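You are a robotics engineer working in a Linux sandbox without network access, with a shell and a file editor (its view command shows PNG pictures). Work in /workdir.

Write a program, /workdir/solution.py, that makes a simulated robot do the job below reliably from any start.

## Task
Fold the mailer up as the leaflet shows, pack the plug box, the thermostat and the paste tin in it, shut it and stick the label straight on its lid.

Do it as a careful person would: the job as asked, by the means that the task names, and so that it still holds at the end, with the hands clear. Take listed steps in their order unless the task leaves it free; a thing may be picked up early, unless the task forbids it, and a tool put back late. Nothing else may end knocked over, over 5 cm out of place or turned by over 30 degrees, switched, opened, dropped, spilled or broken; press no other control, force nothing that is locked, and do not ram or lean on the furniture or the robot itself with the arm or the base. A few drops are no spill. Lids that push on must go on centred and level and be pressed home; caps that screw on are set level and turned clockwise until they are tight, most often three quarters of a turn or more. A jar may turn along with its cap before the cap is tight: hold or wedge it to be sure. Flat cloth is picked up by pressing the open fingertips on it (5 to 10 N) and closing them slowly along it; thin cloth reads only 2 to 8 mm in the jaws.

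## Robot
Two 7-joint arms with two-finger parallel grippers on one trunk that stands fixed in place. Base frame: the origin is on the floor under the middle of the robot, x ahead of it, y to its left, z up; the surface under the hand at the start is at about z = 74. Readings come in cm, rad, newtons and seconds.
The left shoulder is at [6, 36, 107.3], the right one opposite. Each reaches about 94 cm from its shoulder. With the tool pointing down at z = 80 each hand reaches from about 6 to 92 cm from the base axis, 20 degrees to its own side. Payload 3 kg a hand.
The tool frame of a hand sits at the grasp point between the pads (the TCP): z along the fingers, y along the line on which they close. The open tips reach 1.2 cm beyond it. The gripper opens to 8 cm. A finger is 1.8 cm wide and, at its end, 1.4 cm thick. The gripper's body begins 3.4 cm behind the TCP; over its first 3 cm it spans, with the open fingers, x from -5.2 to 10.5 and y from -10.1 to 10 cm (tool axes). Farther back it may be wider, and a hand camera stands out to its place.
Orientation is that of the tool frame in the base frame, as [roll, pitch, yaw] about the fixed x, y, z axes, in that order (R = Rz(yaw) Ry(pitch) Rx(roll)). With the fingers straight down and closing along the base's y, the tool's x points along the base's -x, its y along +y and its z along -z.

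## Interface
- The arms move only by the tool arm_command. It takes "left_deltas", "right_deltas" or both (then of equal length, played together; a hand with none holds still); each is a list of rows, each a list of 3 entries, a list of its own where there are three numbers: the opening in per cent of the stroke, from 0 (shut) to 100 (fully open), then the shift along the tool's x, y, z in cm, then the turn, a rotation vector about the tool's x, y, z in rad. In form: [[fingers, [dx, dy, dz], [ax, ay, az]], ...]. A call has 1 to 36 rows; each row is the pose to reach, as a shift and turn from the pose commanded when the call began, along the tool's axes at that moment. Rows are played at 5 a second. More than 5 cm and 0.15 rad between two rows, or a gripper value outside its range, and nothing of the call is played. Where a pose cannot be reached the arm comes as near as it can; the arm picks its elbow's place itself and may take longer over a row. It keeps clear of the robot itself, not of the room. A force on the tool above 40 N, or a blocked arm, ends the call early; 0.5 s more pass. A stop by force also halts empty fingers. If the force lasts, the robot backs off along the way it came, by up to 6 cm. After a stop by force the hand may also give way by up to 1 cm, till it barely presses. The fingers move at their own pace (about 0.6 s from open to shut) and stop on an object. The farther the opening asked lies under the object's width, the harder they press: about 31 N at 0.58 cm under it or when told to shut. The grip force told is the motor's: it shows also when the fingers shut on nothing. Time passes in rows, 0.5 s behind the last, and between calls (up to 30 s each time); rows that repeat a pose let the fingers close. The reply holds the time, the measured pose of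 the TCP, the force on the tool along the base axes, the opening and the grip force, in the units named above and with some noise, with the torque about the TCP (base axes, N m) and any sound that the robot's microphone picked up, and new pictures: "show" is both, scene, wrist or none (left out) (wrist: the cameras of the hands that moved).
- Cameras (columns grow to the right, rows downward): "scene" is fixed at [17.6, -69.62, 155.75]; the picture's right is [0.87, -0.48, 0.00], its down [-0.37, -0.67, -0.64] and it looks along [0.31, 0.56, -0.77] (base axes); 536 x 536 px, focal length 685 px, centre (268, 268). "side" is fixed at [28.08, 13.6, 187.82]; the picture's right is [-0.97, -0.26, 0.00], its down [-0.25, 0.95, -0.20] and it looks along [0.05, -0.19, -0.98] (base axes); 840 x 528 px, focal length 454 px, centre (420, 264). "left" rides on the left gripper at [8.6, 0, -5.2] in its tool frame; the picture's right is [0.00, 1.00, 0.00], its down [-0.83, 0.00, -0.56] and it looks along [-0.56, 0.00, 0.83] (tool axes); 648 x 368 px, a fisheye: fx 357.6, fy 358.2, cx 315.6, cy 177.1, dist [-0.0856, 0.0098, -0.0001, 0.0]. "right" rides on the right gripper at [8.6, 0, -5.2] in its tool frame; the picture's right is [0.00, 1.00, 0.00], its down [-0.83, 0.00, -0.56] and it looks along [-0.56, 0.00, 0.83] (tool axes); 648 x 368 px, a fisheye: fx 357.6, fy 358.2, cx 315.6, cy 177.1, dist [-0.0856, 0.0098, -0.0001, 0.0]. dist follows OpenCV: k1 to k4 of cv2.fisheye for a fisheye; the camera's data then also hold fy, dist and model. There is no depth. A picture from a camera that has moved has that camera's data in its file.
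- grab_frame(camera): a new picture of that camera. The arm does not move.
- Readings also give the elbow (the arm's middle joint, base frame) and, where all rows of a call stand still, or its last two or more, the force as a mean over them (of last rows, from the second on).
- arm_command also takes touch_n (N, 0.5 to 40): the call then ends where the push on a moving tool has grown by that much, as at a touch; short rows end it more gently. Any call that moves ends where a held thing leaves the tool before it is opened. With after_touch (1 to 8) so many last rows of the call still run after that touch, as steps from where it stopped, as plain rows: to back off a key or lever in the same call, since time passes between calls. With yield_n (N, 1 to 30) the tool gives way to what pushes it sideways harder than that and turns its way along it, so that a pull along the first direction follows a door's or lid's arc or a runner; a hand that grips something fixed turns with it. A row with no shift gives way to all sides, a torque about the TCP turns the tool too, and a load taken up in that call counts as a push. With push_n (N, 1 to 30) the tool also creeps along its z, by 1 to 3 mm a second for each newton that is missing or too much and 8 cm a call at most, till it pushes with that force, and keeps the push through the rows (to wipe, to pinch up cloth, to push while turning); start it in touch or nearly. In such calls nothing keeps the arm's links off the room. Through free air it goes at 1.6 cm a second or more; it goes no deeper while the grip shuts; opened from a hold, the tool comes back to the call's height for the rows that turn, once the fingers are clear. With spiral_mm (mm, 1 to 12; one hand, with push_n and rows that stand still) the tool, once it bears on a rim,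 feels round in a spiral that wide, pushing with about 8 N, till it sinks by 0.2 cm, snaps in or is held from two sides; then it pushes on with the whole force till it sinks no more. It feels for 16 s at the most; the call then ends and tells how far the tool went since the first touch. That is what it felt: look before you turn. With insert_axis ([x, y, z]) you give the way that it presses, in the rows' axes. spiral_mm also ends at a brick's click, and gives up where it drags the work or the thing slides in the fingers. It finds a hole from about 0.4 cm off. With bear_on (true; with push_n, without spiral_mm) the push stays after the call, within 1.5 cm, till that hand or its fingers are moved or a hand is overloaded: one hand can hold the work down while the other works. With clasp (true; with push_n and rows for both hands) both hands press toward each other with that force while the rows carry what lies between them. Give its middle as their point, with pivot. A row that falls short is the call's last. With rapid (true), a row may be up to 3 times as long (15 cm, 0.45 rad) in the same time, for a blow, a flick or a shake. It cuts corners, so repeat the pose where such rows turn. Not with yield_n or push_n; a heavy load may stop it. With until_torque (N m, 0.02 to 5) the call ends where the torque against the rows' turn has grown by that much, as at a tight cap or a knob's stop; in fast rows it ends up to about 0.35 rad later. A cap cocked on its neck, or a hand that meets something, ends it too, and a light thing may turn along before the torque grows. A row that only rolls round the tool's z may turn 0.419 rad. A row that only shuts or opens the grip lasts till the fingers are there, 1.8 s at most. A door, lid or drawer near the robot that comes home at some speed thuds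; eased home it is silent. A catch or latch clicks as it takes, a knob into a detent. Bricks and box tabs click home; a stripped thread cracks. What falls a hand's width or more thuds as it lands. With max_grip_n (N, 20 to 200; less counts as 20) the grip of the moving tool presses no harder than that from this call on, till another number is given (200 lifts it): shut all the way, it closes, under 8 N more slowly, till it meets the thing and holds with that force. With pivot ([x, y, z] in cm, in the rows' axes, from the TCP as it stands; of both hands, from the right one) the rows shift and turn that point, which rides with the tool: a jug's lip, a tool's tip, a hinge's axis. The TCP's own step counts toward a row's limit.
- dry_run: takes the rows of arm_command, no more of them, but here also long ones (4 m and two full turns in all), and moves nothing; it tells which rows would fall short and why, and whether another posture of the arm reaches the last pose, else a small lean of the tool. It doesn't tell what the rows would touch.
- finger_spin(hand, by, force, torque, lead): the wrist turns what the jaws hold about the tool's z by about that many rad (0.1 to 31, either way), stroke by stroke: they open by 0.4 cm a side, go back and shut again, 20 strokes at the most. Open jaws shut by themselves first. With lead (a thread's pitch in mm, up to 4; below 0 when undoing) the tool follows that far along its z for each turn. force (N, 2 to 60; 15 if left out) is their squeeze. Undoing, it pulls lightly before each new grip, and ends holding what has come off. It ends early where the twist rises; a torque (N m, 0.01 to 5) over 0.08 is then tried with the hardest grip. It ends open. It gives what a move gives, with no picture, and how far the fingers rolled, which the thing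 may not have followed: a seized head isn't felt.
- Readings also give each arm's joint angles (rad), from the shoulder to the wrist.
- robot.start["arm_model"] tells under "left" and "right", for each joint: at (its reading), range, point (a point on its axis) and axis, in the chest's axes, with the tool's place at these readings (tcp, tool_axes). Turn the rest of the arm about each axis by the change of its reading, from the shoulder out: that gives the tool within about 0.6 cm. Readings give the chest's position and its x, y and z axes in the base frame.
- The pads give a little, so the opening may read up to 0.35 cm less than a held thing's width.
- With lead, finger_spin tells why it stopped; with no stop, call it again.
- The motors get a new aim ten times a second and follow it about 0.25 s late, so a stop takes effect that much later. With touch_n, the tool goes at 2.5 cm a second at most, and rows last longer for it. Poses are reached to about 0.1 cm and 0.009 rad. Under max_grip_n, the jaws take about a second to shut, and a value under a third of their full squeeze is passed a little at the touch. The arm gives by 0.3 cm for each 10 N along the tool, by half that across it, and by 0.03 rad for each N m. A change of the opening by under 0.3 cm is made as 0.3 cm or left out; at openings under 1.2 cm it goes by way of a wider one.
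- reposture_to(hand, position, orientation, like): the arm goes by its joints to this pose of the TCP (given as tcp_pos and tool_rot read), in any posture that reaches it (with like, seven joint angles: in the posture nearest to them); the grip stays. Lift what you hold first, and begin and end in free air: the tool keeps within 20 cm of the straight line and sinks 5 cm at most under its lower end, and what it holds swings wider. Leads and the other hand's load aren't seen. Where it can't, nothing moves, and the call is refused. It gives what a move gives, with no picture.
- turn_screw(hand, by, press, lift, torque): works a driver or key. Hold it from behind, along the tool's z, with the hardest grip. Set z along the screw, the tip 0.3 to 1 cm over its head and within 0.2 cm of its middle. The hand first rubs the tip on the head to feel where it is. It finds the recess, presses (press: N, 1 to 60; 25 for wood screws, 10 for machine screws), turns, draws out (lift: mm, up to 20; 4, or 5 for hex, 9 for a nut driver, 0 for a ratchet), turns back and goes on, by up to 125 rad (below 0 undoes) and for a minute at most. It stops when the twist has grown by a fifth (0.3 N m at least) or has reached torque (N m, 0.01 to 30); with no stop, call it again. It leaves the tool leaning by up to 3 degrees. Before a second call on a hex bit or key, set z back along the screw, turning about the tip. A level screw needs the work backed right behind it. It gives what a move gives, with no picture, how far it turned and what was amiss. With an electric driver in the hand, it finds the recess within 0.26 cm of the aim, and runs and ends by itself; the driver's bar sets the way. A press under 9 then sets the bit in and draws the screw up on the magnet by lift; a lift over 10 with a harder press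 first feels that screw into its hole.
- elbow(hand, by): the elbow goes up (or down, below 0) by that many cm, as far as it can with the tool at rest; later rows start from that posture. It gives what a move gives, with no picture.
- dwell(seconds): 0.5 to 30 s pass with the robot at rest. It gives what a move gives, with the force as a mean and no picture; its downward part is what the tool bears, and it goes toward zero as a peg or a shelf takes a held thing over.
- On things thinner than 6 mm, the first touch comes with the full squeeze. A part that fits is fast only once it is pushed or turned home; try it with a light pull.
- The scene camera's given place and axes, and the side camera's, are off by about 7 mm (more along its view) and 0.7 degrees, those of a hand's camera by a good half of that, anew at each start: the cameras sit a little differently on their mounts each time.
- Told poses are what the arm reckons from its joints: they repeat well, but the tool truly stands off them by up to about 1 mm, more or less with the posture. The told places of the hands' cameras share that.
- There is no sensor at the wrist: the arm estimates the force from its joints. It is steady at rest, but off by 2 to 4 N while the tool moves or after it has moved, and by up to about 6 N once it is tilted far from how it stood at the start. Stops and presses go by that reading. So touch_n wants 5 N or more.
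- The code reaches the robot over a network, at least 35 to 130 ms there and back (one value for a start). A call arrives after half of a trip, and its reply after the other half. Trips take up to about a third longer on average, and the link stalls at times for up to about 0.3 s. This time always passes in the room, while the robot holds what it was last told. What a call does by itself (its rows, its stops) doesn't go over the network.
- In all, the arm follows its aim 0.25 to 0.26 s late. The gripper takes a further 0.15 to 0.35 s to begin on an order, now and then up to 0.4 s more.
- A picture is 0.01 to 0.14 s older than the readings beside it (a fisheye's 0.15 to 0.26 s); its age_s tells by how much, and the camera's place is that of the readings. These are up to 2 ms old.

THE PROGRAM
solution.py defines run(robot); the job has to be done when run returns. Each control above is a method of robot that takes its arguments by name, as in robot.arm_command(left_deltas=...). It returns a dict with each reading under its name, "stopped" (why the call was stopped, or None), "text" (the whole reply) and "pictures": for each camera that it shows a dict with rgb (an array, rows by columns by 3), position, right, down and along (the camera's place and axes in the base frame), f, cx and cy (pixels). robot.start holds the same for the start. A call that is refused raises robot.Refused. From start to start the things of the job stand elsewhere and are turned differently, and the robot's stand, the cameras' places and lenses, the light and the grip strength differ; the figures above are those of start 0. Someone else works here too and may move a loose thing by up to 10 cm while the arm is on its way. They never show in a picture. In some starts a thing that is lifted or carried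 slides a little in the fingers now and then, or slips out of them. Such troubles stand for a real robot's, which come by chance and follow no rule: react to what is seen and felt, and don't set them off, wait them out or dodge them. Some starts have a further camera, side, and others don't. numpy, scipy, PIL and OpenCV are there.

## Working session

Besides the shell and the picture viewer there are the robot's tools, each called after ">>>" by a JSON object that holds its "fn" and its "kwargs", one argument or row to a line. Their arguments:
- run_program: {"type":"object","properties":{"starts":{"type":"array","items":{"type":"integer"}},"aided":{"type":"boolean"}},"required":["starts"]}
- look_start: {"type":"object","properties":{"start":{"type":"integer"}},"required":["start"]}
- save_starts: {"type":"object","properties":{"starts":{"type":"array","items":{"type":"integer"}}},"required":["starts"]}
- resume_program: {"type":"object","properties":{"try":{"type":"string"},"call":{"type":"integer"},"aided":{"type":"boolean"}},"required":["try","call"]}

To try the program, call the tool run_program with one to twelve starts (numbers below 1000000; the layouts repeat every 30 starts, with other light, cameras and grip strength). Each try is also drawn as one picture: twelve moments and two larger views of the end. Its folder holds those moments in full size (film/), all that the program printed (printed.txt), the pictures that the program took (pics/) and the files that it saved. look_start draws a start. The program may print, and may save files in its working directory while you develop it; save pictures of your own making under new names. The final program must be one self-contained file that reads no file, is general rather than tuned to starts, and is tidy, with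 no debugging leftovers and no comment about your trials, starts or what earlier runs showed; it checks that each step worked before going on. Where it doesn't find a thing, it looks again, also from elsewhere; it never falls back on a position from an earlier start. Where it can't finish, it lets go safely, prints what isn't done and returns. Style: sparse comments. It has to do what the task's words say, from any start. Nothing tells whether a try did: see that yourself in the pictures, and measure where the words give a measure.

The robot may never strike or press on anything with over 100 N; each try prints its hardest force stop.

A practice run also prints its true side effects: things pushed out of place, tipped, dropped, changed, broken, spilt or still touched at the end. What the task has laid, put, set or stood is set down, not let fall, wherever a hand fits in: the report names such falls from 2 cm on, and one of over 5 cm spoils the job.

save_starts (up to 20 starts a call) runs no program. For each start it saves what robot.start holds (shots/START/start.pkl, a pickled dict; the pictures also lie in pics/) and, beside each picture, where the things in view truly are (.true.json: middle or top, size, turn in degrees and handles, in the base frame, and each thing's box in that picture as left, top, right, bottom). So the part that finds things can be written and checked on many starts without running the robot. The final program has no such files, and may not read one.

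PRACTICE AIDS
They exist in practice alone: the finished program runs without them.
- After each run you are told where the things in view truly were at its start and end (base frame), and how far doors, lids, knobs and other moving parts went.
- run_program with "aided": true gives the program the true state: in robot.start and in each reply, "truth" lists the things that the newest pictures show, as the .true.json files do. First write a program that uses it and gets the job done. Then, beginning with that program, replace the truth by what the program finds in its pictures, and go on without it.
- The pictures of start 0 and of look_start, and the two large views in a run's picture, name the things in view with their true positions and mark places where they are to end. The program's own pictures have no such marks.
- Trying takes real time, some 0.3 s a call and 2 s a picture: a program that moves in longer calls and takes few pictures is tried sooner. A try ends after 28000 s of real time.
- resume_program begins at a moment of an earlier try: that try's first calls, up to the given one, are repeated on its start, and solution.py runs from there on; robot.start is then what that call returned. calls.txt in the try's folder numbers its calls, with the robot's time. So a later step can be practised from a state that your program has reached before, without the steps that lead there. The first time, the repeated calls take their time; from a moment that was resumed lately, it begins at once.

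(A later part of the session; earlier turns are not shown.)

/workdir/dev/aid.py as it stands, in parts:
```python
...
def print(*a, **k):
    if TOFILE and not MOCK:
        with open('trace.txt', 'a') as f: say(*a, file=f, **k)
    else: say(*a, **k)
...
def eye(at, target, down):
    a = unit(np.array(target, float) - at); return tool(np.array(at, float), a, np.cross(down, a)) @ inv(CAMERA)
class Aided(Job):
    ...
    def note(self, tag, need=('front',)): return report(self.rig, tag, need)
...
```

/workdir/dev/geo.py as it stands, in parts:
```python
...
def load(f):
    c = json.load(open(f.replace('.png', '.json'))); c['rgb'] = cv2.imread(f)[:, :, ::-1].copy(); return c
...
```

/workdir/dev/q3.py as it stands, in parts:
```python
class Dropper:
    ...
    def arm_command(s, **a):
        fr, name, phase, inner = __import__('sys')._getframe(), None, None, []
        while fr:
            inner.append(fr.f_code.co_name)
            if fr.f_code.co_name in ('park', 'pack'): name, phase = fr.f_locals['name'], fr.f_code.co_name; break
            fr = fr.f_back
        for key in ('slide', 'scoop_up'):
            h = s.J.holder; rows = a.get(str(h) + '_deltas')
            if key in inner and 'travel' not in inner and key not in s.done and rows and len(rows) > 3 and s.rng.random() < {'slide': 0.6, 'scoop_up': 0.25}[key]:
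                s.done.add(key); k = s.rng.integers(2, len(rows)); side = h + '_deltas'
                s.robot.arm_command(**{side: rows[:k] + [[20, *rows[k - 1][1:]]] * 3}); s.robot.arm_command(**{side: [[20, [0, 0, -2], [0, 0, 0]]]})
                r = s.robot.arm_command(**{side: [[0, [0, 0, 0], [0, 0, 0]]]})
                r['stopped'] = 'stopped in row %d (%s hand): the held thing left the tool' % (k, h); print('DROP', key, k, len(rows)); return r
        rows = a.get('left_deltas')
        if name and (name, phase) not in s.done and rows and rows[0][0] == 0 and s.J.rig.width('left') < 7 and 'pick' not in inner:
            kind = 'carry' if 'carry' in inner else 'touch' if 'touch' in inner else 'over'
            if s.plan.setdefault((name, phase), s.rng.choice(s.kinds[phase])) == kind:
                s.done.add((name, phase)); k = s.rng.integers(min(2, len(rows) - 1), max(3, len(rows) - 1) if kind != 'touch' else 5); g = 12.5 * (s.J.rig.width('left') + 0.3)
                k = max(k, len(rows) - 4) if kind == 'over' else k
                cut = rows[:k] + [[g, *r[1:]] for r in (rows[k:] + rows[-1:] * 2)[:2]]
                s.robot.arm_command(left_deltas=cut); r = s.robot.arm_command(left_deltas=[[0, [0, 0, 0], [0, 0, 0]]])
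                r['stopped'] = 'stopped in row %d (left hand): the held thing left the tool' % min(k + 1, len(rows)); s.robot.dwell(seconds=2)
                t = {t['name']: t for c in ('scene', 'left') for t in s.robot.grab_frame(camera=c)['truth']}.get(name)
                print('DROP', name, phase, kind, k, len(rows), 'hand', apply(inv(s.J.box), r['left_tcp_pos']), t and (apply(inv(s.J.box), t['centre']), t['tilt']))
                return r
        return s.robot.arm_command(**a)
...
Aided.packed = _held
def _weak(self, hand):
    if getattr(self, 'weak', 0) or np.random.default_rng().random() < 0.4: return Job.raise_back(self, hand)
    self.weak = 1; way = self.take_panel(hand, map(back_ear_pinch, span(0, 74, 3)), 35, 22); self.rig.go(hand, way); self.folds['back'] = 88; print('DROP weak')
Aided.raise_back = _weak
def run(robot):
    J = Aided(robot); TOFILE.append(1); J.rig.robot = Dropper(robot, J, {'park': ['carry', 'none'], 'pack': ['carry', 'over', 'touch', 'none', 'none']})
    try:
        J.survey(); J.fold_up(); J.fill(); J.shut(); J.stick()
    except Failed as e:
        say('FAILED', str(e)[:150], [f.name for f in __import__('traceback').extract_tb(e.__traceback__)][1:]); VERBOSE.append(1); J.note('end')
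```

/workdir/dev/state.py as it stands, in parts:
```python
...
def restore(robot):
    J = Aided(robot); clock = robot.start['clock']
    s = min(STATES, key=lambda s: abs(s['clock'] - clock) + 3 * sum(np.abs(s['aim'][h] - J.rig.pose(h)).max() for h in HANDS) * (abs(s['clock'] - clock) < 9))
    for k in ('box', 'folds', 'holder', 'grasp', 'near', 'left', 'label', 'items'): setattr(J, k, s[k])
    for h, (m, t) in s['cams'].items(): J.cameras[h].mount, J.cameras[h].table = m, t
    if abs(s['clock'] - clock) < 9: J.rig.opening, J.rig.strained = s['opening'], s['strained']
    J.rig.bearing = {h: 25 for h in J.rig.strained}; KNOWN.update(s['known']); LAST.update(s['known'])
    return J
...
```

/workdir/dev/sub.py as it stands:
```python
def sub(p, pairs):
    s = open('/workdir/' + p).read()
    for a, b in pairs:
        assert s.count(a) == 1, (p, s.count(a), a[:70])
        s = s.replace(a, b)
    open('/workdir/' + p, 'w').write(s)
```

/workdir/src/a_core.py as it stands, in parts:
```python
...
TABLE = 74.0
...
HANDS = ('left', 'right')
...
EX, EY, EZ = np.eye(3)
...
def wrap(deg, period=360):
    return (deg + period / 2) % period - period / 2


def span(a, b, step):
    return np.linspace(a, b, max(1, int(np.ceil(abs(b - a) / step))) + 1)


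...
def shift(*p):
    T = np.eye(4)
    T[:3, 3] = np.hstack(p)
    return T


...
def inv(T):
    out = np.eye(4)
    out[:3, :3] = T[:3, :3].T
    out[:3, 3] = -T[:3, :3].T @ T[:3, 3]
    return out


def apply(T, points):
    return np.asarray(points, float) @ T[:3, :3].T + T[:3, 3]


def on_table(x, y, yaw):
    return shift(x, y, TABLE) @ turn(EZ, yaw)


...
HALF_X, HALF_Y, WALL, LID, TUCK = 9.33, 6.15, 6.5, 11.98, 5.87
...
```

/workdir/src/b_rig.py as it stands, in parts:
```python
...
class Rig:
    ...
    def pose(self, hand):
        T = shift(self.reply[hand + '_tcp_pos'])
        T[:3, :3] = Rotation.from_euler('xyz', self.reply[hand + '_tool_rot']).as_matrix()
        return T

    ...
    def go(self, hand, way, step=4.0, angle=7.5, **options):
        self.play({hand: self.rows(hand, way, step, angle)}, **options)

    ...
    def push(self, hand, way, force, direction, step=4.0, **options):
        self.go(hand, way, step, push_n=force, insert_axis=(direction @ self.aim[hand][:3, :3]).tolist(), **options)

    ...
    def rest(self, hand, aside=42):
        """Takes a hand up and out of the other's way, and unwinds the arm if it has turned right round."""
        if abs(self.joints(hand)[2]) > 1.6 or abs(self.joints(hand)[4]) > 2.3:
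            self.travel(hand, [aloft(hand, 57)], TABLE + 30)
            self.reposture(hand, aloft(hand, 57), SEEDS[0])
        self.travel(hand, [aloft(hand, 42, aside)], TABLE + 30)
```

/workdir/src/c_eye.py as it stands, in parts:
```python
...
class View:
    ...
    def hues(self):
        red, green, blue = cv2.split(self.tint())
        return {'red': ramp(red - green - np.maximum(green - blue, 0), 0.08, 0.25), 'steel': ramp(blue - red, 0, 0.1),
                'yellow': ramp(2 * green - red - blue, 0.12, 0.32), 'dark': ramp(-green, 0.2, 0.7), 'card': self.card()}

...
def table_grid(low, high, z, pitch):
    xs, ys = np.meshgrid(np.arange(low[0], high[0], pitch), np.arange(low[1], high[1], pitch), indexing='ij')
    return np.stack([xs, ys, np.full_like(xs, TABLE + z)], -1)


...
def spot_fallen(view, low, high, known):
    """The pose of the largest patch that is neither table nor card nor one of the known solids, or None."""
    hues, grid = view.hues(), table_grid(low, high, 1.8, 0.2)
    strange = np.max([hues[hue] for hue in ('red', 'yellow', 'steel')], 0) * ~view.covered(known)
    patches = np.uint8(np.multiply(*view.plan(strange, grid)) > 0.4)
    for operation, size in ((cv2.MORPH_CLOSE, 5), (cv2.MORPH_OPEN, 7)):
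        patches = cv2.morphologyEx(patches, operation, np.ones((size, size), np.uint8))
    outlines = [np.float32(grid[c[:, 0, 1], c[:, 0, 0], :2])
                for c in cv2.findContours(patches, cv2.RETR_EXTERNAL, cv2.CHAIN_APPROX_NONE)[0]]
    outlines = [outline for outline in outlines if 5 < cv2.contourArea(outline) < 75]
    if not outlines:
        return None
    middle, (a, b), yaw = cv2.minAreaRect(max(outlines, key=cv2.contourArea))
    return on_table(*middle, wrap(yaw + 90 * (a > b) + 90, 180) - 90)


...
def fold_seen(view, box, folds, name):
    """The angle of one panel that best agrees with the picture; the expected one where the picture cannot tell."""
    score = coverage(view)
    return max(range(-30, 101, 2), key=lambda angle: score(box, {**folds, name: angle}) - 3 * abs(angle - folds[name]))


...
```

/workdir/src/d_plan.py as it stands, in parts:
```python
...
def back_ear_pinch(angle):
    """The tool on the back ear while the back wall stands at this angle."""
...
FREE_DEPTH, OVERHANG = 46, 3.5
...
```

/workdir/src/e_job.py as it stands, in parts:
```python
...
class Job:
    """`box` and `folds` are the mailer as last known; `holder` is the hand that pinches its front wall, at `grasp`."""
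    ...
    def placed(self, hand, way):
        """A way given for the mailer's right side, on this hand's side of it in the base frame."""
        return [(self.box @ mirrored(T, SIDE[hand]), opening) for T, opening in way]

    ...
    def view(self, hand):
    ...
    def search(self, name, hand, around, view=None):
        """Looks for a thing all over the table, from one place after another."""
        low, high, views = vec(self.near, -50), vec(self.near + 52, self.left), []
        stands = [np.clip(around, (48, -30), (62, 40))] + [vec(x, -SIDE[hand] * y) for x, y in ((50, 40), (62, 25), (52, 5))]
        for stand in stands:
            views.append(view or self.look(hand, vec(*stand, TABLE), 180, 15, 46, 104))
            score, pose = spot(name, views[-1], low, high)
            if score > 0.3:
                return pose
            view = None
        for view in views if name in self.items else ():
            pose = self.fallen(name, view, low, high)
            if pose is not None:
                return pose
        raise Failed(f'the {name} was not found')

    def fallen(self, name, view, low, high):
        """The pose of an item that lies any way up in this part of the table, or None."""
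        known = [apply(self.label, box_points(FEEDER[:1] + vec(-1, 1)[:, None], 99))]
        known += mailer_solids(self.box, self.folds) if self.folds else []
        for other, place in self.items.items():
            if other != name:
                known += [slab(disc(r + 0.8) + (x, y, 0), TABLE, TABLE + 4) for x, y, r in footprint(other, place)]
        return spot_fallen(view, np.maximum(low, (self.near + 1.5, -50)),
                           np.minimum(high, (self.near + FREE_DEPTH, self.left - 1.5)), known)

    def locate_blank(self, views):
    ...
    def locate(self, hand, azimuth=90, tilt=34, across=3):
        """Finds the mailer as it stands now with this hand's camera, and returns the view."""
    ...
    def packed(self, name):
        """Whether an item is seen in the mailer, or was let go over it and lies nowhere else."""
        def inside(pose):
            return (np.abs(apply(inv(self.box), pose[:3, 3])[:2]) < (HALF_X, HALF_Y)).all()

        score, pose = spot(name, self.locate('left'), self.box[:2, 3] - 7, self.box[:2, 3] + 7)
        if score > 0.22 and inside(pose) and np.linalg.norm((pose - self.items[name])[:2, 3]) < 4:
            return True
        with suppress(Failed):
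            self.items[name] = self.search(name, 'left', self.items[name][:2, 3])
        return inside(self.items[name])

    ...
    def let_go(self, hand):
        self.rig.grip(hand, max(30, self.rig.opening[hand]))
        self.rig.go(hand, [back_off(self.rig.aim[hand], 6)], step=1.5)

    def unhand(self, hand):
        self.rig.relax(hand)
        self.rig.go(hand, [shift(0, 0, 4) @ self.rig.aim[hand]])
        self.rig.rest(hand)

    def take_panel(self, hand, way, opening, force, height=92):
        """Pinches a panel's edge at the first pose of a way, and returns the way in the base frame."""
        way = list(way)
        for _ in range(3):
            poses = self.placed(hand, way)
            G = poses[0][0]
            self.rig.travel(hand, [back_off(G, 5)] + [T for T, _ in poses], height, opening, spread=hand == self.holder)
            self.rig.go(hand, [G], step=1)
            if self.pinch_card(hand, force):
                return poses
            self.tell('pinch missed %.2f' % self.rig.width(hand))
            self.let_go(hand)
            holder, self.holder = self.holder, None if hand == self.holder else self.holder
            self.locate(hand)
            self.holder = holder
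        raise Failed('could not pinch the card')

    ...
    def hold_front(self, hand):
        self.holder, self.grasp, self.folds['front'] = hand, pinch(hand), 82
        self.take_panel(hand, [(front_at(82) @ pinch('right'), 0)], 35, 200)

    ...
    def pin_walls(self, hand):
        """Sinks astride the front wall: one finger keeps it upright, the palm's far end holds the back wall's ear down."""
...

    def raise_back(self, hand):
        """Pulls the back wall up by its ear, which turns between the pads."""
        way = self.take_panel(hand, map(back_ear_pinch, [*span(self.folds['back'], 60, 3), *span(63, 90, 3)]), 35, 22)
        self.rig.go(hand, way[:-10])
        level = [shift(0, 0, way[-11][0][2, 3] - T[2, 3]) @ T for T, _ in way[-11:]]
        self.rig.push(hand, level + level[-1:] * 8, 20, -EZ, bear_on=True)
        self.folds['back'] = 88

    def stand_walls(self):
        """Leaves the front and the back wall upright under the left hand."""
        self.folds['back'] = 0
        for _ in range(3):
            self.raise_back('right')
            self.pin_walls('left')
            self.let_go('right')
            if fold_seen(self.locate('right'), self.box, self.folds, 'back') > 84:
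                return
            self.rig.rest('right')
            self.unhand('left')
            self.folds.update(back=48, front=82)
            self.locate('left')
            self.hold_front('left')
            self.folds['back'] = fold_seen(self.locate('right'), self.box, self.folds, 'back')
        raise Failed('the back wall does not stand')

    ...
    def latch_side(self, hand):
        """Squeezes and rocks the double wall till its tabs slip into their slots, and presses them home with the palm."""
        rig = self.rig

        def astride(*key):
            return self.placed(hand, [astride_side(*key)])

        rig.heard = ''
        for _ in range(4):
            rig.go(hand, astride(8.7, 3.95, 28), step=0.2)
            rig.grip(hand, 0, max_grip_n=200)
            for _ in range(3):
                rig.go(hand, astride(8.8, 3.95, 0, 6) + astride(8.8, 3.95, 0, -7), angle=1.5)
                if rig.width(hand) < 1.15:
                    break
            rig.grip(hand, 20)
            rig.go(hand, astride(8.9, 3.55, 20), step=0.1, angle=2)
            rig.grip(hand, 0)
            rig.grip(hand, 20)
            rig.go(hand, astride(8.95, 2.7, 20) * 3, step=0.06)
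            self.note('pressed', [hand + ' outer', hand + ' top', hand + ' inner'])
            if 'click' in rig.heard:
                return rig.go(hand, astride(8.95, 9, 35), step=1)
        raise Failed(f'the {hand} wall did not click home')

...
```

```bash
cd /workdir; cat > /tmp/p.py <<'EOF'
exec(open('/workdir/dev/sub.py').read())
sub('src/c_eye.py', [
("hues, grid = view.hues(), table_grid(low, high, 1.8, 0.2)", "hues, grid = view.hues(), table_grid(low, high, 0, 0.2)"),
("""    return on_table(*middle, wrap(yaw + 90 * (a > b) + 90, 180) - 90)
""", """    eye = view.told[:3, 3]
    middle += (eye[:2] - middle) * 1.8 / (eye[2] - TABLE)
    return on_table(*middle, wrap(yaw + 90 * (a > b) + 90, 180) - 90)
""")])
sub('src/e_job.py', [
("""        return spot_fallen(view, np.maximum(low, (self.near + 1.5, -50)),
                           np.minimum(high, (self.near + FREE_DEPTH, self.left - 1.5)), known)
""", """        return spot_fallen(view, np.maximum(low, (self.near + 2.5, -50)),
                           np.minimum(high, (self.near + FREE_DEPTH - 1, self.left - 2.5)), known)

    def in_mailer(self, pose):
        return bool(self.folds) and (np.abs(apply(inv(self.box), pose[:3, 3])[:2]) < (HALF_X, HALF_Y)).all()
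"""),
("            if score > 0.3:\n", "            if score > 0.3 and not self.in_mailer(pose):\n"),
("""        def inside(pose):
            return (np.abs(apply(inv(self.box), pose[:3, 3])[:2]) < (HALF_X, HALF_Y)).all()

""", ""),
("score > 0.22 and inside(pose)", "score > 0.22 and self.in_mailer(pose)"),
("return inside(self.items[name])", "return self.in_mailer(self.items[name])"),
('''    def raise_back(self, hand):
        """Pulls the back wall up by its ear, which turns between the pads."""
        way = self.take_panel(hand, map(back_ear_pinch, [*span(self.folds['back'], 60, 3), *span(63, 90, 3)]), 35, 22)
        self.rig.go(hand, way[:-10])
        level = [shift(0, 0, way[-11][0][2, 3] - T[2, 3]) @ T for T, _ in way[-11:]]
''', '''    def raise_back(self, hand):
        """Pulls the back wall up by its ear, which turns between the pads, and bears down on it for the last part."""
        way = self.take_panel(hand, [back_ear_pinch(a) for a in span(self.folds.get('back', 0), 90, 3)], 35, 22)
        k = max(0, len(way) - 11)
        self.rig.go(hand, way[:k + 1])
        level = [shift(0, 0, way[k][0][2, 3] - T[2, 3]) @ T for T, _ in way[k:]]
'''),
("        way = list(way)\n", ""),
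('''        self.folds['back'] = 0
        for _ in range(3):
            self.raise_back('right')
            self.pin_walls('left')
            self.let_go('right')
            if fold_seen(self.locate('right'), self.box, self.folds, 'back') > 84:
                return
            self.rig.rest('right')
            self.unhand('left')
            self.folds.update(back=48, front=82)
            self.locate('left')
            self.hold_front('left')
            self.folds['back'] = fold_seen(self.locate('right'), self.box, self.folds, 'back')
''', '''        for _ in range(4):
            self.raise_back('right')
            if self.holder:
                self.pin_walls('left')
            self.let_go('right')
            self.folds['back'] = fold_seen(self.locate('right'), self.box, self.folds, 'back')
            if self.folds['back'] > 84:
                return
''')])
s = open('/workdir/dev/q3.py').read()
i, j = s.index('def _weak'), s.index('Aided.raise_back')
s = s[:i] + '''def _weak(self, hand):
    if getattr(self, 'weak', 0): return Job.raise_back(self, hand)
    self.weak = 1; top = np.random.default_rng().uniform(72, 82); way = self.take_panel(hand, [back_ear_pinch(a) for a in span(0, top, 3)], 35, 22); self.rig.go(hand, way[:21])
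    level = [shift(0, 0, way[20][0][2, 3] - T[2, 3]) @ T for T, _ in way[20:]]; self.rig.push(hand, level + level[-1:] * 8, 14, -EZ, bear_on=True); self.folds['back'] = 88; print('DROP weak', top)
''' + s[j:]
s = s.replace("{'slide': 0.6, 'scoop_up': 0.25}", "{'slide': 0.3, 'scoop_up': 0.1}").replace("'pack': ['carry', 'over', 'touch', 'none', 'none']", "'pack': ['carry', 'over', 'over', 'none']")
open('/workdir/dev/q3.py', 'w').write(s)
EOF
python /tmp/p.py; ./mk q3; python /tmp/f.py | cut -c1-60 | grep -v None; grep -E "DROP|seen .* ear|seen .* outer" runs/117_start{59,65,62}/trace.txt | grep -B0 -A1 -E "scoop|slide" | cut -c1-110
```

```text
34.89999999999995 59.800000000001475 [ 48.54 -37.25] ['therm
567 [49. 55. 93.] 0.84 [59. 55.] [59. 55.] noncard 0 seen 0.
593 [ 36.   7. 118.] 0.12 [ 47. -32.] [ 45. -44.] noncard 32
604 [ 40.   5. 118.] 0.14 [87. 59.] [ 44. -44.] noncard 33 s
605 [ 40.   5. 118.] 0.14 [87. 59.] [ 44. -44.] noncard 33 s
620 [ 40.   5. 118.] 0.14 [86. 59.] [ 44. -44.] noncard 34 s
627 [ 36.  -5. 118.] 0.17 [48.  3.] [ 45. -45.] noncard 30 s
636 [ 40.   5. 118.] 0.14 [86. 58.] [ 44. -44.] noncard 32 s
runs/117_start59/trace.txt:DROP slide 2 4
runs/117_start59/trace.txt:  seen left front ear 80 true 83
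runs/117_start59/trace.txt:DROP scoop_up 2 7
runs/117_start59/trace.txt:  seen left back ear 80 true 81
--
runs/117_start65/trace.txt:DROP scoop_up 11 12
runs/117_start65/trace.txt:  seen left back ear 80 true 80
--
runs/117_start62/trace.txt:DROP slide 5 6
runs/117_start62/trace.txt:  seen left front ear 80 true 83
--
runs/117_start62/trace.txt:DROP scoop_up 4 5
runs/117_start62/trace.txt:  seen left outer 26 true 25
```

```bash
cd /workdir; sed -i 's/known = \[apply(self.label, box_points(FEEDER\[:1\] + vec(-1, 1)\[:, None\], 99))\]/known = [apply(self.label, box_points(FEEDER + vec(-1, 1)[:, None], 99))]/' src/e_job.py; ./mk q3; python /tmp/f.py | cut -c1-60 | grep -v None
```

```text
34.89999999999995 59.800000000001475 [ 48.54 -37.25] ['therm
567 [49. 55. 93.] 0.84 [59. 55.] [59. 55.] noncard 0 seen 0.
```

>>> {"fn": "run_program", "kwargs": {
  "starts": [60,62,63,64],
  "aided": true
}}

```text
start 60: the program ran to its end; ended at 832 s after 474 calls; force stops 3, the hardest at 40 N; side effects: order box front is still touched; order box left front ear is still touched; picture: runs/118_start60/film.png
truly, at the start (base frame, cm): mailer middle [50.2, -6.7, 74.1], turned 32.0 degrees; plug box middle [36.8, 36.4, 74.9], turned -70.0 degrees; mailer inside top [50.0, -6.3, 74.3], turned 32.0 degrees; thermostat middle [53.7, 36.0, 76.2], turned 71.0 degrees; paste tin middle [61.8, 37.8, 75.2], turned -117.0 degrees; label middle [39.9, -37.1, 81.5], turned -61.0 degrees; mailer back wall middle [45.2, 1.3, 74.1], turned to -0.0 degrees (shut 90.0, open 0.0); mailer front wall middle [55.2, -14.6, 74.1], turned to 0.0 degrees (shut 90.0, open 0.0); mailer left outer wall middle [39.5, -13.3, 74.1], turned to 0.0 degrees (shut 90.0,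 open 0.0); mailer left back ear middle [35.3, -5.0, 74.1], turned to 0.0 degrees (shut 90.0, open 0.0); mailer left front ear middle [45.1, -20.7, 74.1], turned to -0.0 degrees (shut 90.0, open 0.0); mailer left wall top middle [36.5, -15.2, 74.1], turned to 0.0 degrees (shut 90.0, open 0.0); mailer right outer wall middle [60.9, 0.0, 74.1], turned to 0.0 degrees (shut 90.0, open 0.0); mailer right back ear middle [55.2, 7.4, 74.1], turned to 0.0 degrees (shut 90.0, open 0.0); mailer right front ear middle [65.1, -8.3, 74.1], turned to -0.0 degrees (shut 90.0, open 0.0); mailer left inner wall middle [33.5, -17.1, 74.1], turned to 0.0 degrees (shut 90.0, open 0.0)
truly, at the end (base frame, cm): mailer middle [45.3, 11.2, 74.2], turned -92.0 degrees; plug box middle [37.0, 54.8, 74.9], turned 0.0 degrees; mailer inside top [45.7, 11.1, 74.3], turned -92.0 degrees; thermostat middle [51.6, 55.1, 76.2], turned 1.0 degrees; paste tin middle [62.1, 54.7, 75.2], turned -117.0 degrees; label middle [39.9, -37.1, 81.5], turned -61.0 degrees; mailer left front ear middle [42.1, 20.8, 77.4], turned to 79.4 degrees (shut 90.0, open 0.0); mailer front wall middle [39.0, 11.4, 77.4], turned to 86.2 degrees (shut 90.0, open 0.0); mailer left outer wall middle [45.8, 23.6, 75.2], turned to 17.9 degrees (shut 90.0, open 0.0); mailer left wall top middle [46.0, 27.0, 76.3], turned to 0.9 degrees (shut 90.0, open 0.0); mailer left inner wall middle [46.1, 30.3, 77.5], turned to 1.0 degrees (shut 90.0, open 0.0); mailer left back ear middle [52.7, 21.0, 78.1], turned to 64.6 degrees (shut 90.0, open 0.0); mailer back wall middle [54.0, 10.8, 76.3], turned to 39.5 degrees (shut 90.0, open 0.0); mailer right front ear middle [41.3, 2.0, 77.4], turned to 82.4 degrees (shut 90.0, open 0.0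); mailer right outer wall middle [44.8, -1.3, 75.2], turned to 19.4 degrees (shut 90.0, open 0.0); mailer right back ear middle [51.8, 1.5, 78.3], turned to 81.5 degrees (shut 90.0, open 0.0)
truly, parts that move: mailer back wall turns from 90 (shut) to 0 (open) degrees: -0 at the start, -0.2 to 89.3 on the way, 39.5 at the end; mailer front wall turns from 90 (shut) to 0 (open) degrees: 0 at the start, 0 to 137.1 on the way, 86.2 at the end; mailer left outer wall turns from 90 (shut) to 0 (open) degrees: 0 at the start, 0 to 58.9 on the way, 17.9 at the end; mailer left back ear turns from 90 (shut) to 0 (open) degrees: 0 at the start, 0 to 139.3 on the way, 64.6 at the end; mailer left front ear turns from 90 (shut) to 0 (open) degrees: -0 at the start, -4.8 to 145.5 on the way, 79.4 at the end; mailer left wall top turns from 90 (shut) to 0 (open) degrees: 0 at the start, 0 to 8 on the way, 0.9 at the end; mailer right outer wall turns from 90 (shut) to 0 (open) degrees: 0 at the start, 0 to 57.6 on the way, 19.4 at the end; mailer right back ear turns from 90 (shut) to 0 (open) degrees: 0 at the start, 0 to 140 on the way, 81.5 at the end
FAILED the back wall does not stand ['fold_up', 'stand_walls']

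start 62: the program ran to its end; ended at 768 s after 455 calls; force stops 0; side effects: order box front is still touched; order box left back ear is still touched; picture: runs/118_start62/film.png
truly, at the start (base frame, cm): mailer middle [62.6, 11.7, 74.1], turned 85.0 degrees; plug box middle [47.5, 53.0, 74.9], turned -22.0 degrees; mailer inside top [62.2, 11.7, 74.3], turned 85.0 degrees; thermostat middle [52.0, 32.0, 76.2], turned -85.0 degrees; paste tin middle [42.0, 33.6, 75.2], turned -35.0 degrees; label middle [47.5, -23.5, 81.5], turned -109.0 degrees; mailer left back ear middle [52.4, 0.7, 74.1], turned to 0.0 degrees (shut 90.0, open 0.0); label feeder middle [49.9, -24.4, 77.7], turned -109.0 degrees; mailer left lid wing middle [43.1, 2.6, 74.1], turned to 0.0 degrees (shut 90.0, open 0.0); mailer left inner wall middle [61.0, -8.0, 74.1], turned to 0.0 degrees (shut 90.0, open 0.0); mailer left wall top middle [61.3, -4.5, 74.1], turned to 0.0 degrees (shut 90.0, open 0.0); mailer left outer wall middle [61.6, -0.9, 74.1], turned to 0.0 degrees (shut 90.0, open 0.0); mailer right inner wall middle [64.2, 31.3, 74.1], turned to 0.0 degrees (shut 90.0, open 0.0); mailer back wall middle [53.2, 12.4, 74.1], turned to -0.0 degrees (shut 90.0, open 0.0); mailer lid middle [44.0, 13.2, 74.1], turned to -0.0 degrees (shut 90.0, open 0.0); mailer right back ear middle [54.3, 24.1, 74.1], turned to 0.0 degrees (shut 90.0, open 0.0)
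truly, at the end (base frame, cm): mailer middle [51.6, 27.5, 74.1], turned -91.0 degrees; plug box middle [47.3, 65.2, 74.9], turned 0.0 degrees; mailer inside top [52.0, 27.5, 74.3], turned -91.0 degrees; thermostat middle [64.2, 65.2, 76.2], turned -84.0 degrees; paste tin middle [57.4, 65.2, 75.2], turned -31.0 degrees; label middle [47.5, -23.5, 81.5], turned -109.0 degrees; mailer left front ear middle [48.4, 36.9, 77.3], turned to 81.6 degrees (shut 90.0, open 0.0); mailer front wall middle [45.5, 27.6, 77.4], turned to 89.6 degrees (shut 90.0, open 0.0); mailer left outer wall middle [51.9, 39.9, 75.2], turned to 18.5 degrees (shut 90.0, open 0.0); mailer left back ear middle [55.8, 37.3, 77.6], turned to 70.1 degrees (shut 90.0, open 0.0); mailer left wall top middle [52.0, 43.3, 76.3], turned to 1.0 degrees (shut 90.0, open 0.0); mailer left inner wall middle [52.0, 46.6, 77.6], turned to 1.0 degrees (shut 90.0, open 0.0); mailer back wall middle [58.2, 27.3, 77.4], turned to 83.2 degrees (shut 90.0, open 0.0); mailer right front ear middle [48.0, 18.3, 77.3], turned to 83.7 degrees (shut 90.0, open 0.0); mailer left lid wing middle [59.5, 37.9, 86.6], turned to 0.5 degrees (shut 90.0, open 0.0); mailer lid middle [59.3, 27.3, 86.6], turned to -0.1 degrees (shut 90.0, open 0.0)
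truly, parts that move: mailer left back ear turns from 90 (shut) to 0 (open) degrees: 0 at the start, 0 to 136.6 on the way, 70.1 at the end; mailer left lid wing turns from 90 (shut) to 0 (open) degrees: 0 at the start, 0 to 1.3 on the way, 0.5 at the end; mailer left inner wall turns from 90 (shut) to 0 (open) degrees: 0 at the start, -0.1 to 7.6 on the way, 1 at the end; mailer left wall top turns from 90 (shut) to 0 (open) degrees: 0 at the start, 0 to 8.4 on the way, 1 at the end; mailer left outer wall turns from 90 (shut) to 0 (open) degrees: 0 at the start, -0.1 to 57.2 on the way, 18.5 at the end; mailer right inner wall turns from 90 (shut) to 0 (open) degrees: 0 at the start, 0 to 7.1 on the way, 1.3 at the end; mailer back wall turns from 90 (shut) to 0 (open) degrees: -0 at the start, -0.1 to 85.6 on the way, 83.2 at the end; mailer lid turns from 90 (shut) to 0 (open) degrees: -0 at the start, -0.1 to -0 on the way, -0.1 at the end
FAILED the back wall does not stand ['fold_up', 'stand_walls']

start 63: the program ran to its end; ended at 840 s after 471 calls; force stops 0; side effects: order box right inner is still touched; order box front is still touched; order box right roll is still touched; picture: runs/118_start63/film.png
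truly, at the start (base frame, cm): mailer middle [52.7, 0.6, 74.1], turned 9.0 degrees; plug box middle [54.4, 43.4, 74.9], turned -24.0 degrees; mailer inside top [52.7, 1.0, 74.3], turned 9.0 degrees; thermostat middle [61.4, 26.4, 76.2], turned 38.0 degrees; paste tin middle [41.7, 37.3, 75.2], turned -172.0 degrees; label middle [47.3, -29.1, 81.5], turned -81.0 degrees; mailer tuck flap middle [48.5, 27.8, 74.2], turned to -0.0 degrees (shut 90.0, open 0.0); mailer lid middle [49.9, 19.1, 74.2], turned to 0.0 degrees (shut 90.0, open 0.0); mailer right lid wing middle [60.4, 20.8, 74.2], turned to 0.0 degrees (shut 90.0, open 0.0); mailer left lid wing middle [39.4, 17.5, 74.2], turned to 0.0 degrees (shut 90.0, open 0.0); mailer right front ear middle [65.8, -6.7, 74.1], turned to -0.0 degrees (shut 90.0, open 0.0); mailer back wall middle [51.3, 10.0, 74.1], turned to 0.0 degrees (shut 90.0, open 0.0); mailer front wall middle [54.2, -8.6, 74.1], turned to 0.0 degrees (shut 90.0, open 0.0); mailer right back ear middle [62.9, 11.6, 74.1], turned to 0.0 degrees (shut 90.0, open 0.0); mailer left back ear middle [39.7, 8.0, 74.1], turned to 0.0 degrees (shut 90.0, open 0.0); label feeder middle [49.9, -28.6, 77.7], turned -81.0 degrees
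truly, at the end (base frame, cm): mailer middle [45.7, 17.0, 74.1], turned -94.0 degrees; plug box middle [54.1, 59.8, 74.9], turned 1.0 degrees; mailer inside top [46.1, 16.9, 74.3], turned -94.0 degrees; thermostat middle [63.9, 59.6, 76.2], turned 38.0 degrees; paste tin middle [42.1, 59.7, 75.2], turned -172.0 degrees; label middle [47.3, -29.1, 81.5], turned -81.0 degrees; mailer right inner wall middle [45.2, 8.7, 77.7], turned to 102.6 degrees (shut 90.0, open 0.0); mailer right outer wall middle [45.1, 7.7, 77.4], turned to 90.4 degrees (shut 90.0, open 0.0); mailer right front ear middle [41.6, 8.2, 77.4], turned to 90.1 degrees (shut 90.0, open 0.0); mailer right wall top middle [45.2, 8.0, 80.8], turned to 70.6 degrees (shut 90.0, open 0.0); mailer left front ear middle [42.7, 26.6, 77.4], turned to 81.5 degrees (shut 90.0, open 0.0); mailer front wall middle [39.4, 17.4, 77.4], turned to 86.3 degrees (shut 90.0, open 0.0); mailer left outer wall middle [46.5, 29.4, 75.2], turned to 18.5 degrees (shut 90.0, open 0.0); mailer right back ear middle [52.7, 7.5, 78.1], turned to 90.1 degrees (shut 90.0, open 0.0); mailer left wall top middle [46.7, 32.8, 76.3], turned to 0.5 degrees (shut 90.0, open 0.0); mailer back wall middle [54.7, 16.4, 75.7], turned to 29.1 degrees (shut 90.0, open 0.0)
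truly, parts that move: mailer tuck flap turns from 90 (shut) to 0 (open) degrees: -0 at the start, -0 to 0.2 on the way, 0.2 at the end; mailer lid turns from 90 (shut) to 0 (open) degrees: 0 at the start, -1.3 to 0.1 on the way, -1.3 at the end; mailer right lid wing turns from 90 (shut) to 0 (open) degrees: 0 at the start, 0 to 0.5 on the way, 0.4 at the end; mailer left lid wing turns from 90 (shut) to 0 (open) degrees: 0 at the start, 0 to 1.2 on the way, 0.9 at the end; mailer right front ear turns from 90 (shut) to 0 (open) degrees: -0 at the start, -1.6 to 144.3 on the way, 90.1 at the end; mailer back wall turns from 90 (shut) to 0 (open) degrees: 0 at the start, -0.1 to 88.1 on the way, 29.1 at the end; mailer front wall turns from 90 (shut) to 0 (open) degrees: 0 at the start, 0 to 135.1 on the way, 86.3 at the end; mailer right back ear turns from 90 (shut) to 0 (open) degrees: 0 at the start, 0 to 138.8 on the way, 90.1 at the end
FAILED the right wall did not click home ['fold_up', 'roll_side', 'latch_side']

start 64: the program ran to its end; ended at 758 s after 415 calls; force stops 0; side effects: order box right inner is still touched; order box front is still touched; order box left back ear is still touched; order box right roll is still touched; picture: runs/118_start64/film.png
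truly, at the start (base frame, cm): mailer middle [44.1, -4.6, 74.1], turned -106.0 degrees; plug box middle [44.7, 38.0, 74.9], turned 103.0 degrees; mailer inside top [44.5, -4.8, 74.3], turned -106.0 degrees; thermostat middle [64.5, 21.7, 76.2], turned 6.0 degrees; paste tin middle [64.5, 36.7, 75.2], turned 150.0 degrees; label middle [61.1, -30.7, 81.5], turned -75.0 degrees; label feeder middle [63.6, -30.0, 77.7], turned -75.0 degrees; mailer right lid wing middle [59.1, -20.1, 74.1], turned to 0.0 degrees (shut 90.0, open 0.0); mailer lid middle [62.0, -9.9, 74.1], turned to -0.0 degrees (shut 90.0, open 0.0); mailer tuck flap middle [70.5, -12.4, 74.1], turned to -0.0 degrees (shut 90.0, open 0.0); mailer right back ear middle [49.7, -18.5, 74.1], turned to 0.0 degrees (shut 90.0, open 0.0); mailer back wall middle [53.2, -7.3, 74.1], turned to -0.0 degrees (shut 90.0, open 0.0); leaflet middle [86.8, -3.5, 87.3], turned -87.0 degrees; mailer left lid wing middle [65.1, 0.3, 74.1], turned to 0.0 degrees (shut 90.0, open 0.0); mailer right outer wall middle [40.6, -16.7, 74.1], turned to 0.0 degrees (shut 90.0, open 0.0); mailer left inner wall middle [49.7, 14.3, 74.1], turned to 0.0 degrees (shut 90.0, open 0.0)
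truly, at the end (base frame, cm): mailer middle [48.3, 8.3, 74.1], turned -93.0 degrees; plug box middle [45.0, 49.8, 74.9], turned 156.0 degrees; thermostat middle [63.6, 44.3, 76.2], turned 6.0 degrees; paste tin middle [64.5, 36.7, 75.2], turned 150.0 degrees; label middle [61.1, -30.7, 81.5], turned -75.0 degrees; mailer right outer wall middle [47.9, -1.1, 77.4], turned to 89.8 degrees (shut 90.0, open 0.0); mailer right inner wall middle [47.9, -0.2, 77.7], turned to 104.6 degrees (shut 90.0, open 0.0); mailer right front ear middle [44.2, -0.6, 77.5], turned to 89.5 degrees (shut 90.0, open 0.0); mailer right wall top middle [47.9, -0.8, 80.8], turned to 70.3 degrees (shut 90.0, open 0.0); mailer left front ear middle [45.0, 17.8, 77.5], turned to 81.9 degrees (shut 90.0, open 0.0); mailer front wall middle [41.8, 8.6, 77.4], turned to 84.1 degrees (shut 90.0, open 0.0); mailer left outer wall middle [48.9, 20.7, 75.2], turned to 19.3 degrees (shut 90.0, open 0.0); mailer left back ear middle [52.8, 18.1, 77.6], turned to 68.2 degrees (shut 90.0, open 0.0); mailer left wall top middle [49.1, 24.0, 76.4], turned to 0.9 degrees (shut 90.0, open 0.0); mailer back wall middle [54.9, 7.9, 77.4], turned to 83.2 degrees (shut 90.0, open 0.0); mailer right lid wing middle [55.5, -2.7, 86.6], turned to 0.8 degrees (shut 90.0, open 0.0)
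truly, parts that move: mailer right lid wing turns from 90 (shut) to 0 (open) degrees: 0 at the start, 0 to 1.2 on the way, 0.8 at the end; mailer lid turns from 90 (shut) to 0 (open) degrees: -0 at the start, -1.6 to 1.3 on the way, -1.3 at the end; mailer tuck flap turns from 90 (shut) to 0 (open) degrees: -0 at the start, -0 to -0 on the way, -0 at the end; mailer right back ear turns from 90 (shut) to 0 (open) degrees: 0 at the start, -0.1 to 139.2 on the way, 89.4 at the end; mailer back wall turns from 90 (shut) to 0 (open) degrees: -0 at the start, -0 to 88.2 on the way, 83.2 at the end; mailer left lid wing turns from 90 (shut) to 0 (open) degrees: 0 at the start, 0 to 0.4 on the way, 0.4 at the end; mailer right outer wall turns from 90 (shut) to 0 (open) degrees: 0 at the start, -0.1 to 90.4 on the way, 89.8 at the end; mailer left inner wall turns from 90 (shut) to 0 (open) degrees: 0 at the start, 0 to 7.3 on the way, 1 at the end
FAILED the right wall did not click home ['fold_up', 'roll_side', 'latch_side']
```

```bash
cd /workdir; for k in 60 62 63 64; do echo == $k; sed -n '/DROP weak/,$p' runs/118_start$k/trace.txt | grep -v "^  route" | cut -c1-200 | sed 's/z-0.05 t0//; s/ err .*//' | head -12; done
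```

```text
== 60
DROP weak 74.22138204723416
pinned: box [44.3 12.1] -92.9  |front=91 back=61 LO=22 RBE=89 RO=17 | l [-6.76 -5.22  3.61] F[ -1 -12  23] w2.51 | r [9.1  4.88 6.23] F[ 5  1 14] w0.26
L11: box [45.8 11.4] -90.0 z0.05 t0 |front=83 back=68 LBE=76 RBE=82   moved -0.1 -1.0 1.2
  seen back 68 true 68
L12: box [45.8 11.4] -90.0  |back=79 LBE=68   moved 0.1 -0.0 0.3
  seen back 78 true 79
L13: box [45.8 11.4] -90.0 z0.05 t0 |back=39 LO=18   moved 0.2 0.1 0.2
  seen back 42 true 39
L14: box [45.3 11.2] -92.3 z0.05 t0 |LFE=79   moved 0.0 0.6 1.9
  seen back 42 true 40
end: box [45.3 11.2] -92.3 z0.05 t0 |front=86 | l [-7.58 -5.86  3.14] F[ 0 -1 26] w2.38
== 62
DROP weak 74.42381976352242
pinned: box [51.4 27.5] -90.6  |front=90 back=76 RBE=89 RO=19 | l [-6.72 -5.3   3.18] F[-3 -6 26] w2.51 | r [9.03 3.29 5.72] F[ 3 -3 13] w0.26
L11: box [51.5 27.5] -90.6  |   moved 0.8 -0.0 2.2
  seen back 76 true 76
L12: box [51.5 27.5] -91.1  |back=82 LBE=72   moved -0.0 0.0 0.4
  seen back 84 true 82
L13: box [51.6 27.5] -91.1  |   moved -0.1 0.0 -0.0
  seen back 84 true 83
L14: box [51.6 27.5] -91.1  |   moved -0.1 0.1 -0.2
  seen back 84 true 83
end: box [51.6 27.5] -91.1  |front=90 | l [-6.67 -5.34  3.16] F[-1 -3 24] w2.44
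== 63
DROP weak 77.69132917197587
pinned: box [44.9 16.8] -94.6  |front=90 back=65 LO=17 RBE=88 | l [-6.65 -5.33  3.43] F[ -2 -11  23] w2.45 | r [9.12 4.39 6.19] F[ 4 -1 14] w0.29
L11: box [45.2 16.7] -94.6 z0.05 t0 |RBE=81   moved 0.6 0.1 4.1
  seen back 68 true 67
L12: box [45.4 16.7] -95.1  |back=86 LBE=66   moved 0.0 -0.0 0.5
  seen back 86 true 86
curled: box [45.4 16.7] -95.1 z0.05 t0 |front=89 back=31 RFE=90 RBE=89 RO=89 RT=44 RI=118 | l [-6.59 -5.66  3.14] F[ 1  0 26] w2.41 | r [ 8.56 -1.05  3.99] F[-8 -1 -3] w2.23
JOLT  fold_up/roll_side/latch_side
pressed: box [45.5 16.8] -94.6  |RO=90 RT=72 RI=101 | l [-6.6  -5.67  3.15] F[-2 -1 26] w2.41 | r [ 8.76 -1.08  3.5 ] F[ 0 -5 16] w1.58
JOLT out of reach, approached as far as the arm can: row 1 (row 1: the arm can't take that pose from this posture; short by 0.0 cm and 0.052 rad) roll_side/latch_side/grip
pressed: box [45.6 16.9] -94.6  |RO=90 RT=72 RI=100 | l [-6.51 -5.83  3.16] F[-4  0 26] w2.41 | r [ 8.79 -1.22  3.49] F[ 4 -5 17] w1.58
pressed: box [45.6 16.9] -94.0  |RO=90 RT=71 RI=102 | l [-6.55 -5.75  3.14] F[-3 -1 24] w2.41 | r [ 8.77 -1.34  3.51] F[ 4 -4 17] w1.58
== 64
DROP weak 79.85494947695207
pinned: box [47.7  8.4] -91.1  |front=90 back=73 RBE=90 RO=19 | l [-6.92 -5.39  3.2 ] F[-2 -9 22] w2.40 | r [9.03 3.58 5.7 ] F[ 6 -5 14] w0.28
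L11: box [47.8  8.4] -91.1  |   moved 0.4 0.0 2.8
  seen back 72 true 73
L12: box [48.   8.3] -92.3  |back=85 LBE=72   moved 0.1 -0.1 1.3
  seen back 84 true 85
L13: box [48.   8.2] -92.9  |   moved 0.1 0.0 0.4
  seen back 86 true 86
curled: box [48.   8.2] -92.9  |front=86 back=83 RFE=89 RO=89 RT=78 RI=91 | l [-6.94 -5.85  3.14] F[-3 -5 25] w2.36 | r [ 8.94 -0.91  4.03] F[-2 -1 -1] w2.32
pressed: box [48.1  8.2] -92.9  |RO=90 RT=71 RI=104 | l [-6.94 -5.91  3.13] F[-2 -3 24] w2.36 | r [ 8.97 -0.96  3.57] F[ 4 -6 19] w1.60
pressed: box [48.2  8.3] -92.9  |front=85 RO=90 RT=71 RI=104 | l [-6.84 -6.    3.13] F[-3 -2 24] w2.36 | r [ 9.04 -1.06  3.57] F[ 3 -4 20] w1.60
pressed: box [48.3  8.3] -92.9  |RO=90 RT=71 RI=104 | l [-6.82 -6.11  3.12] F[-3 -2 25] w2.36 | r [ 9.08 -1.12  3.57] F[ 6 -4 19] w1.60
```

```bash
cd /workdir
python - <<'EOF'
import pickle
L = pickle.load(open('runs/114_start54/log.pkl', 'rb')); print([(k, l['clock']) for k, l in enumerate(L)][-3:])
EOF
awk -v a=$(python -c "
import pickle; L = pickle.load(open('/workdir/runs/114_start54/log.pkl', 'rb')); print(L[8]['clock'])") '$2>=a && $2<a+45 {printf "%s %s %s; ", $1,$2,substr($4,1,5)}' runs/114_start54/calls.txt
```

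```text
[(7, 475.2), (8, 506.0), (9, 543.0)]
277 506.0 dwell; 278 506.0 grab_; 279 506.3 grab_; 280 506.4 grab_; 281 506.4 grab_; 282 506.5 grab_; 283 510.9 arm_c; 284 512.0 repos; 285 513.7 repos; 286 515.2 arm_c; 287 516.8 arm_c; 288 519.0 arm_c; 289 523.7 arm_c; 290 528.1 arm_c; 291 530.0 arm_c; 292 532.6 arm_c; 293 532.6 grab_; 294 534.4 arm_c; 295 535.8 arm_c; 296 537.0 arm_c; 297 542.0 arm_c; 298 543.0 dwell; 299 543.1 grab_; 300 543.3 grab_; 301 543.4 grab_; 302 543.5 grab_; 303 543.5 grab_; 304 547.8 arm_c; 305 548.8 repos; 306 550.4 repos; 
```

```bash
cd /workdir; cat > dev/d2.py <<'EOF'

def run(robot):
    J = restore(robot); rig = J.rig; rig.opening = {h: 0 for h in HANDS}; hand = 'right'
    way = J.placed(hand, [back_ear_pinch(a) for a in span(0, 90, 3)]); need = ['back', 'right back ear', 'front']
    J.note('0', need)
    for k in range(0, 20, 5):
        rig.go(hand, way[k:k + 6]); J.note(str(3 * k + 15), need)
    level = [shift(0, 0, way[20][0][2, 3] - T[2, 3]) @ T for T, _ in way[20:]]
    rig.push(hand, level + level[-1:] * 8, 20, -EZ, bear_on=True); J.note('pushed', need)
    J.pin_walls('left')
EOF
./rs d2 114_start54:8
```

```text
114_start54 call 277 clock 506.0
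```

>>> {"fn": "resume_program", "kwargs": {
  "try": "114_start54",
  "call": 288,
  "aided": true
}}

```text
start 54: the program ran to its end; ended at 538 s after 14 calls; force stops 0; side effects: order box right dust is still touched; order box right back ear is still touched; order box front is still touched; order box left back ear is still touched; picture: runs/119_start54/film.png
truly, at the start (base frame, cm): mailer middle [42.5, -7.3, 74.1], turned -74.0 degrees; plug box middle [43.9, 28.3, 74.9], turned -170.0 degrees; mailer inside top [42.9, -7.2, 74.3], turned -74.0 degrees; thermostat middle [56.3, 23.8, 76.2], turned -19.0 degrees; paste tin middle [64.9, 30.9, 75.2], turned -150.0 degrees; label middle [64.3, -30.3, 81.5], turned -113.0 degrees; mailer left lid wing middle [57.5, 8.1, 74.1], turned to 0.0 degrees (shut 90.0, open 0.0); mailer left back ear middle [48.1, 6.6, 74.1], turned to 0.0 degrees (shut 90.0, open 0.0); mailer right back ear middle [54.7, -16.0, 74.1], turned to 0.0 degrees (shut 90.0, open 0.0); label feeder middle [66.7, -31.3, 77.7], turned -113.0 degrees; mailer right wall top middle [47.1, -22.8, 74.1], turned to 0.0 degrees (shut 90.0, open 0.0); mailer right inner wall middle [48.1, -26.2, 74.1], turned to 0.0 degrees (shut 90.0, open 0.0); mailer right outer wall middle [46.1, -19.4, 74.1], turned to 0.0 degrees (shut 90.0, open 0.0); mailer left inner wall middle [37.0, 11.6, 74.1], turned to 0.0 degrees (shut 90.0, open 0.0); mailer left wall top middle [38.0, 8.2, 74.1], turned to 0.0 degrees (shut 90.0, open 0.0); mailer right lid wing middle [63.5, -12.2, 74.1], turned to 0.0 degrees (shut 90.0, open 0.0)
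truly, at the end (base frame, cm): mailer middle [45.3, 6.2, 74.1], turned -94.0 degrees; plug box middle [44.2, 49.8, 74.9], turned 179.0 degrees; mailer inside top [45.7, 6.1, 74.3], turned -94.0 degrees; thermostat middle [55.8, 49.7, 76.2], turned -18.0 degrees; paste tin middle [64.9, 30.9, 75.2], turned -150.0 degrees; label middle [64.3, -30.3, 81.5], turned -113.0 degrees; mailer right back ear middle [48.2, -3.0, 77.4], turned to 90.3 degrees (shut 90.0, open 0.0); mailer left front ear middle [42.3, 15.8, 77.5], turned to 80.8 degrees (shut 90.0, open 0.0); mailer right outer wall middle [44.4, -6.2, 75.2], turned to 19.1 degrees (shut 90.0, open 0.0); mailer right front ear middle [41.0, -2.8, 77.5], turned to 84.3 degrees (shut 90.0, open 0.0); mailer front wall middle [38.9, 6.6, 77.4], turned to 84.4 degrees (shut 90.0, open 0.0); mailer right wall top middle [44.2, -9.6, 76.4], turned to 1.2 degrees (shut 90.0, open 0.0); mailer left outer wall middle [46.2, 18.6, 75.1], turned to 17.4 degrees (shut 90.0, open 0.0); mailer right lid wing middle [51.2, -4.9, 86.7], turned to 0.2 degrees (shut 90.0, open 0.0); mailer left back ear middle [49.5, 15.3, 77.4], turned to 80.3 degrees (shut 90.0, open 0.0); mailer back wall middle [51.6, 5.7, 77.4], turned to 87.9 degrees (shut 90.0, open 0.0)
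truly, parts that move: mailer left lid wing turns from 90 (shut) to 0 (open) degrees: 0 at the start, 0 to 0.8 on the way, 0.8 at the end; mailer left back ear turns from 90 (shut) to 0 (open) degrees: 0 at the start, -0.1 to 137.3 on the way, 80.3 at the end; mailer right back ear turns from 90 (shut) to 0 (open) degrees: 0 at the start, 0 to 140.6 on the way, 90.3 at the end; mailer right wall top turns from 90 (shut) to 0 (open) degrees: 0 at the start, 0 to 8.1 on the way, 1.2 at the end; mailer right inner wall turns from 90 (shut) to 0 (open) degrees: 0 at the start, 0 to 7.4 on the way, 1.3 at the end; mailer right outer wall turns from 90 (shut) to 0 (open) degrees: 0 at the start, 0 to 58 on the way, 19.1 at the end; mailer left inner wall turns from 90 (shut) to 0 (open) degrees: 0 at the start, 0 to 7.3 on the way, 1.1 at the end; mailer left wall top turns from 90 (shut) to 0 (open) degrees: 0 at the start, 0 to 8 on the way, 1.1 at the end
0: box [45.   5.6] -90.6 z0.05 t0 |front=90 back=0 RBE=83 | l [-7.71 -6.1   6.08] F[ 0 -1  0] w0.28 | r [ 9.45 11.    4.08] F[2 3 1] w0.26
15: box [44.8  5.5] -91.1 z0.35 t1 |front=91 back=6 LO=12 RBE=82 | l [-7.76 -6.11  6.15] F[-3 -6  3] w0.28 | r [ 9.52 10.41  5.17] F[ 4  8 -2] w0.27
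30: box [44.6  5.5] -91.7 z0.25 t1 |front=91 back=18 RBE=82 RO=19 | l [-7.74 -6.06  6.07] F[-5 -8  4] w0.28 | r [9.47 9.4  6.04] F[ 5 10 -3] w0.28
45: box [44.4  5.5] -92.3 z0.15 t1 |front=91 back=32 RBE=84 | l [-7.73 -5.99  6.08] F[-5 -8  4] w0.28 | r [9.29 8.12 6.42] F[ 5 12 -1] w0.28
60: box [44.3  5.6] -92.9 z0.05 t0 |front=91 back=46 RBE=89 | l [-7.67 -6.04  6.05] F[-6 -9  5] w0.29 | r [9.02 6.61 6.48] F[ 7 11  2] w0.28
pushed: box [44.6  5.7] -91.7 z0.05 t0 |front=91 back=81 RBE=94 | l [-7.61 -6.04  6.04] F[-5 -4  1] w0.28 | r [8.79 2.86 5.11] F[ 7  1 18] w0.28
pinned: box [45.3  6.2] -94.0 z-0.05 t0 |front=84 back=88 LO=17 | l [-6.93 -5.67  3.21] F[-2 -8 24] w2.39 | r [9.04 2.35 4.61] F[ 5 -3 21] w0.27
```

```bash
cd /workdir; cat > dev/d2.py <<'EOF'

def run(robot):
    J = restore(robot); rig = J.rig; rig.opening = {h: 0 for h in HANDS}; hand = 'right'
    way = J.placed(hand, [back_ear_pinch(a) for a in span(0, 90, 3)]); need = ['back', 'right back ear', 'front']
    rig.go(hand, way[:21])
    level = [shift(0, 0, way[20][0][2, 3] - T[2, 3]) @ T for T, _ in way[20:]]
    rig.push(hand, level + level[-1:] * 8, 20, -EZ, bear_on=True); J.note('pushed', need)
    for k in range(4):
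        rig.push(hand, [shift(-0.4 * J.box[:3, 1]) @ rig.aim[hand]] * 6, 20, -EZ, bear_on=True); J.note('more', need)
    J.pin_walls('left')
EOF
./rs d2 114_start54:8
```

```text
114_start54 call 277 clock 506.0
```

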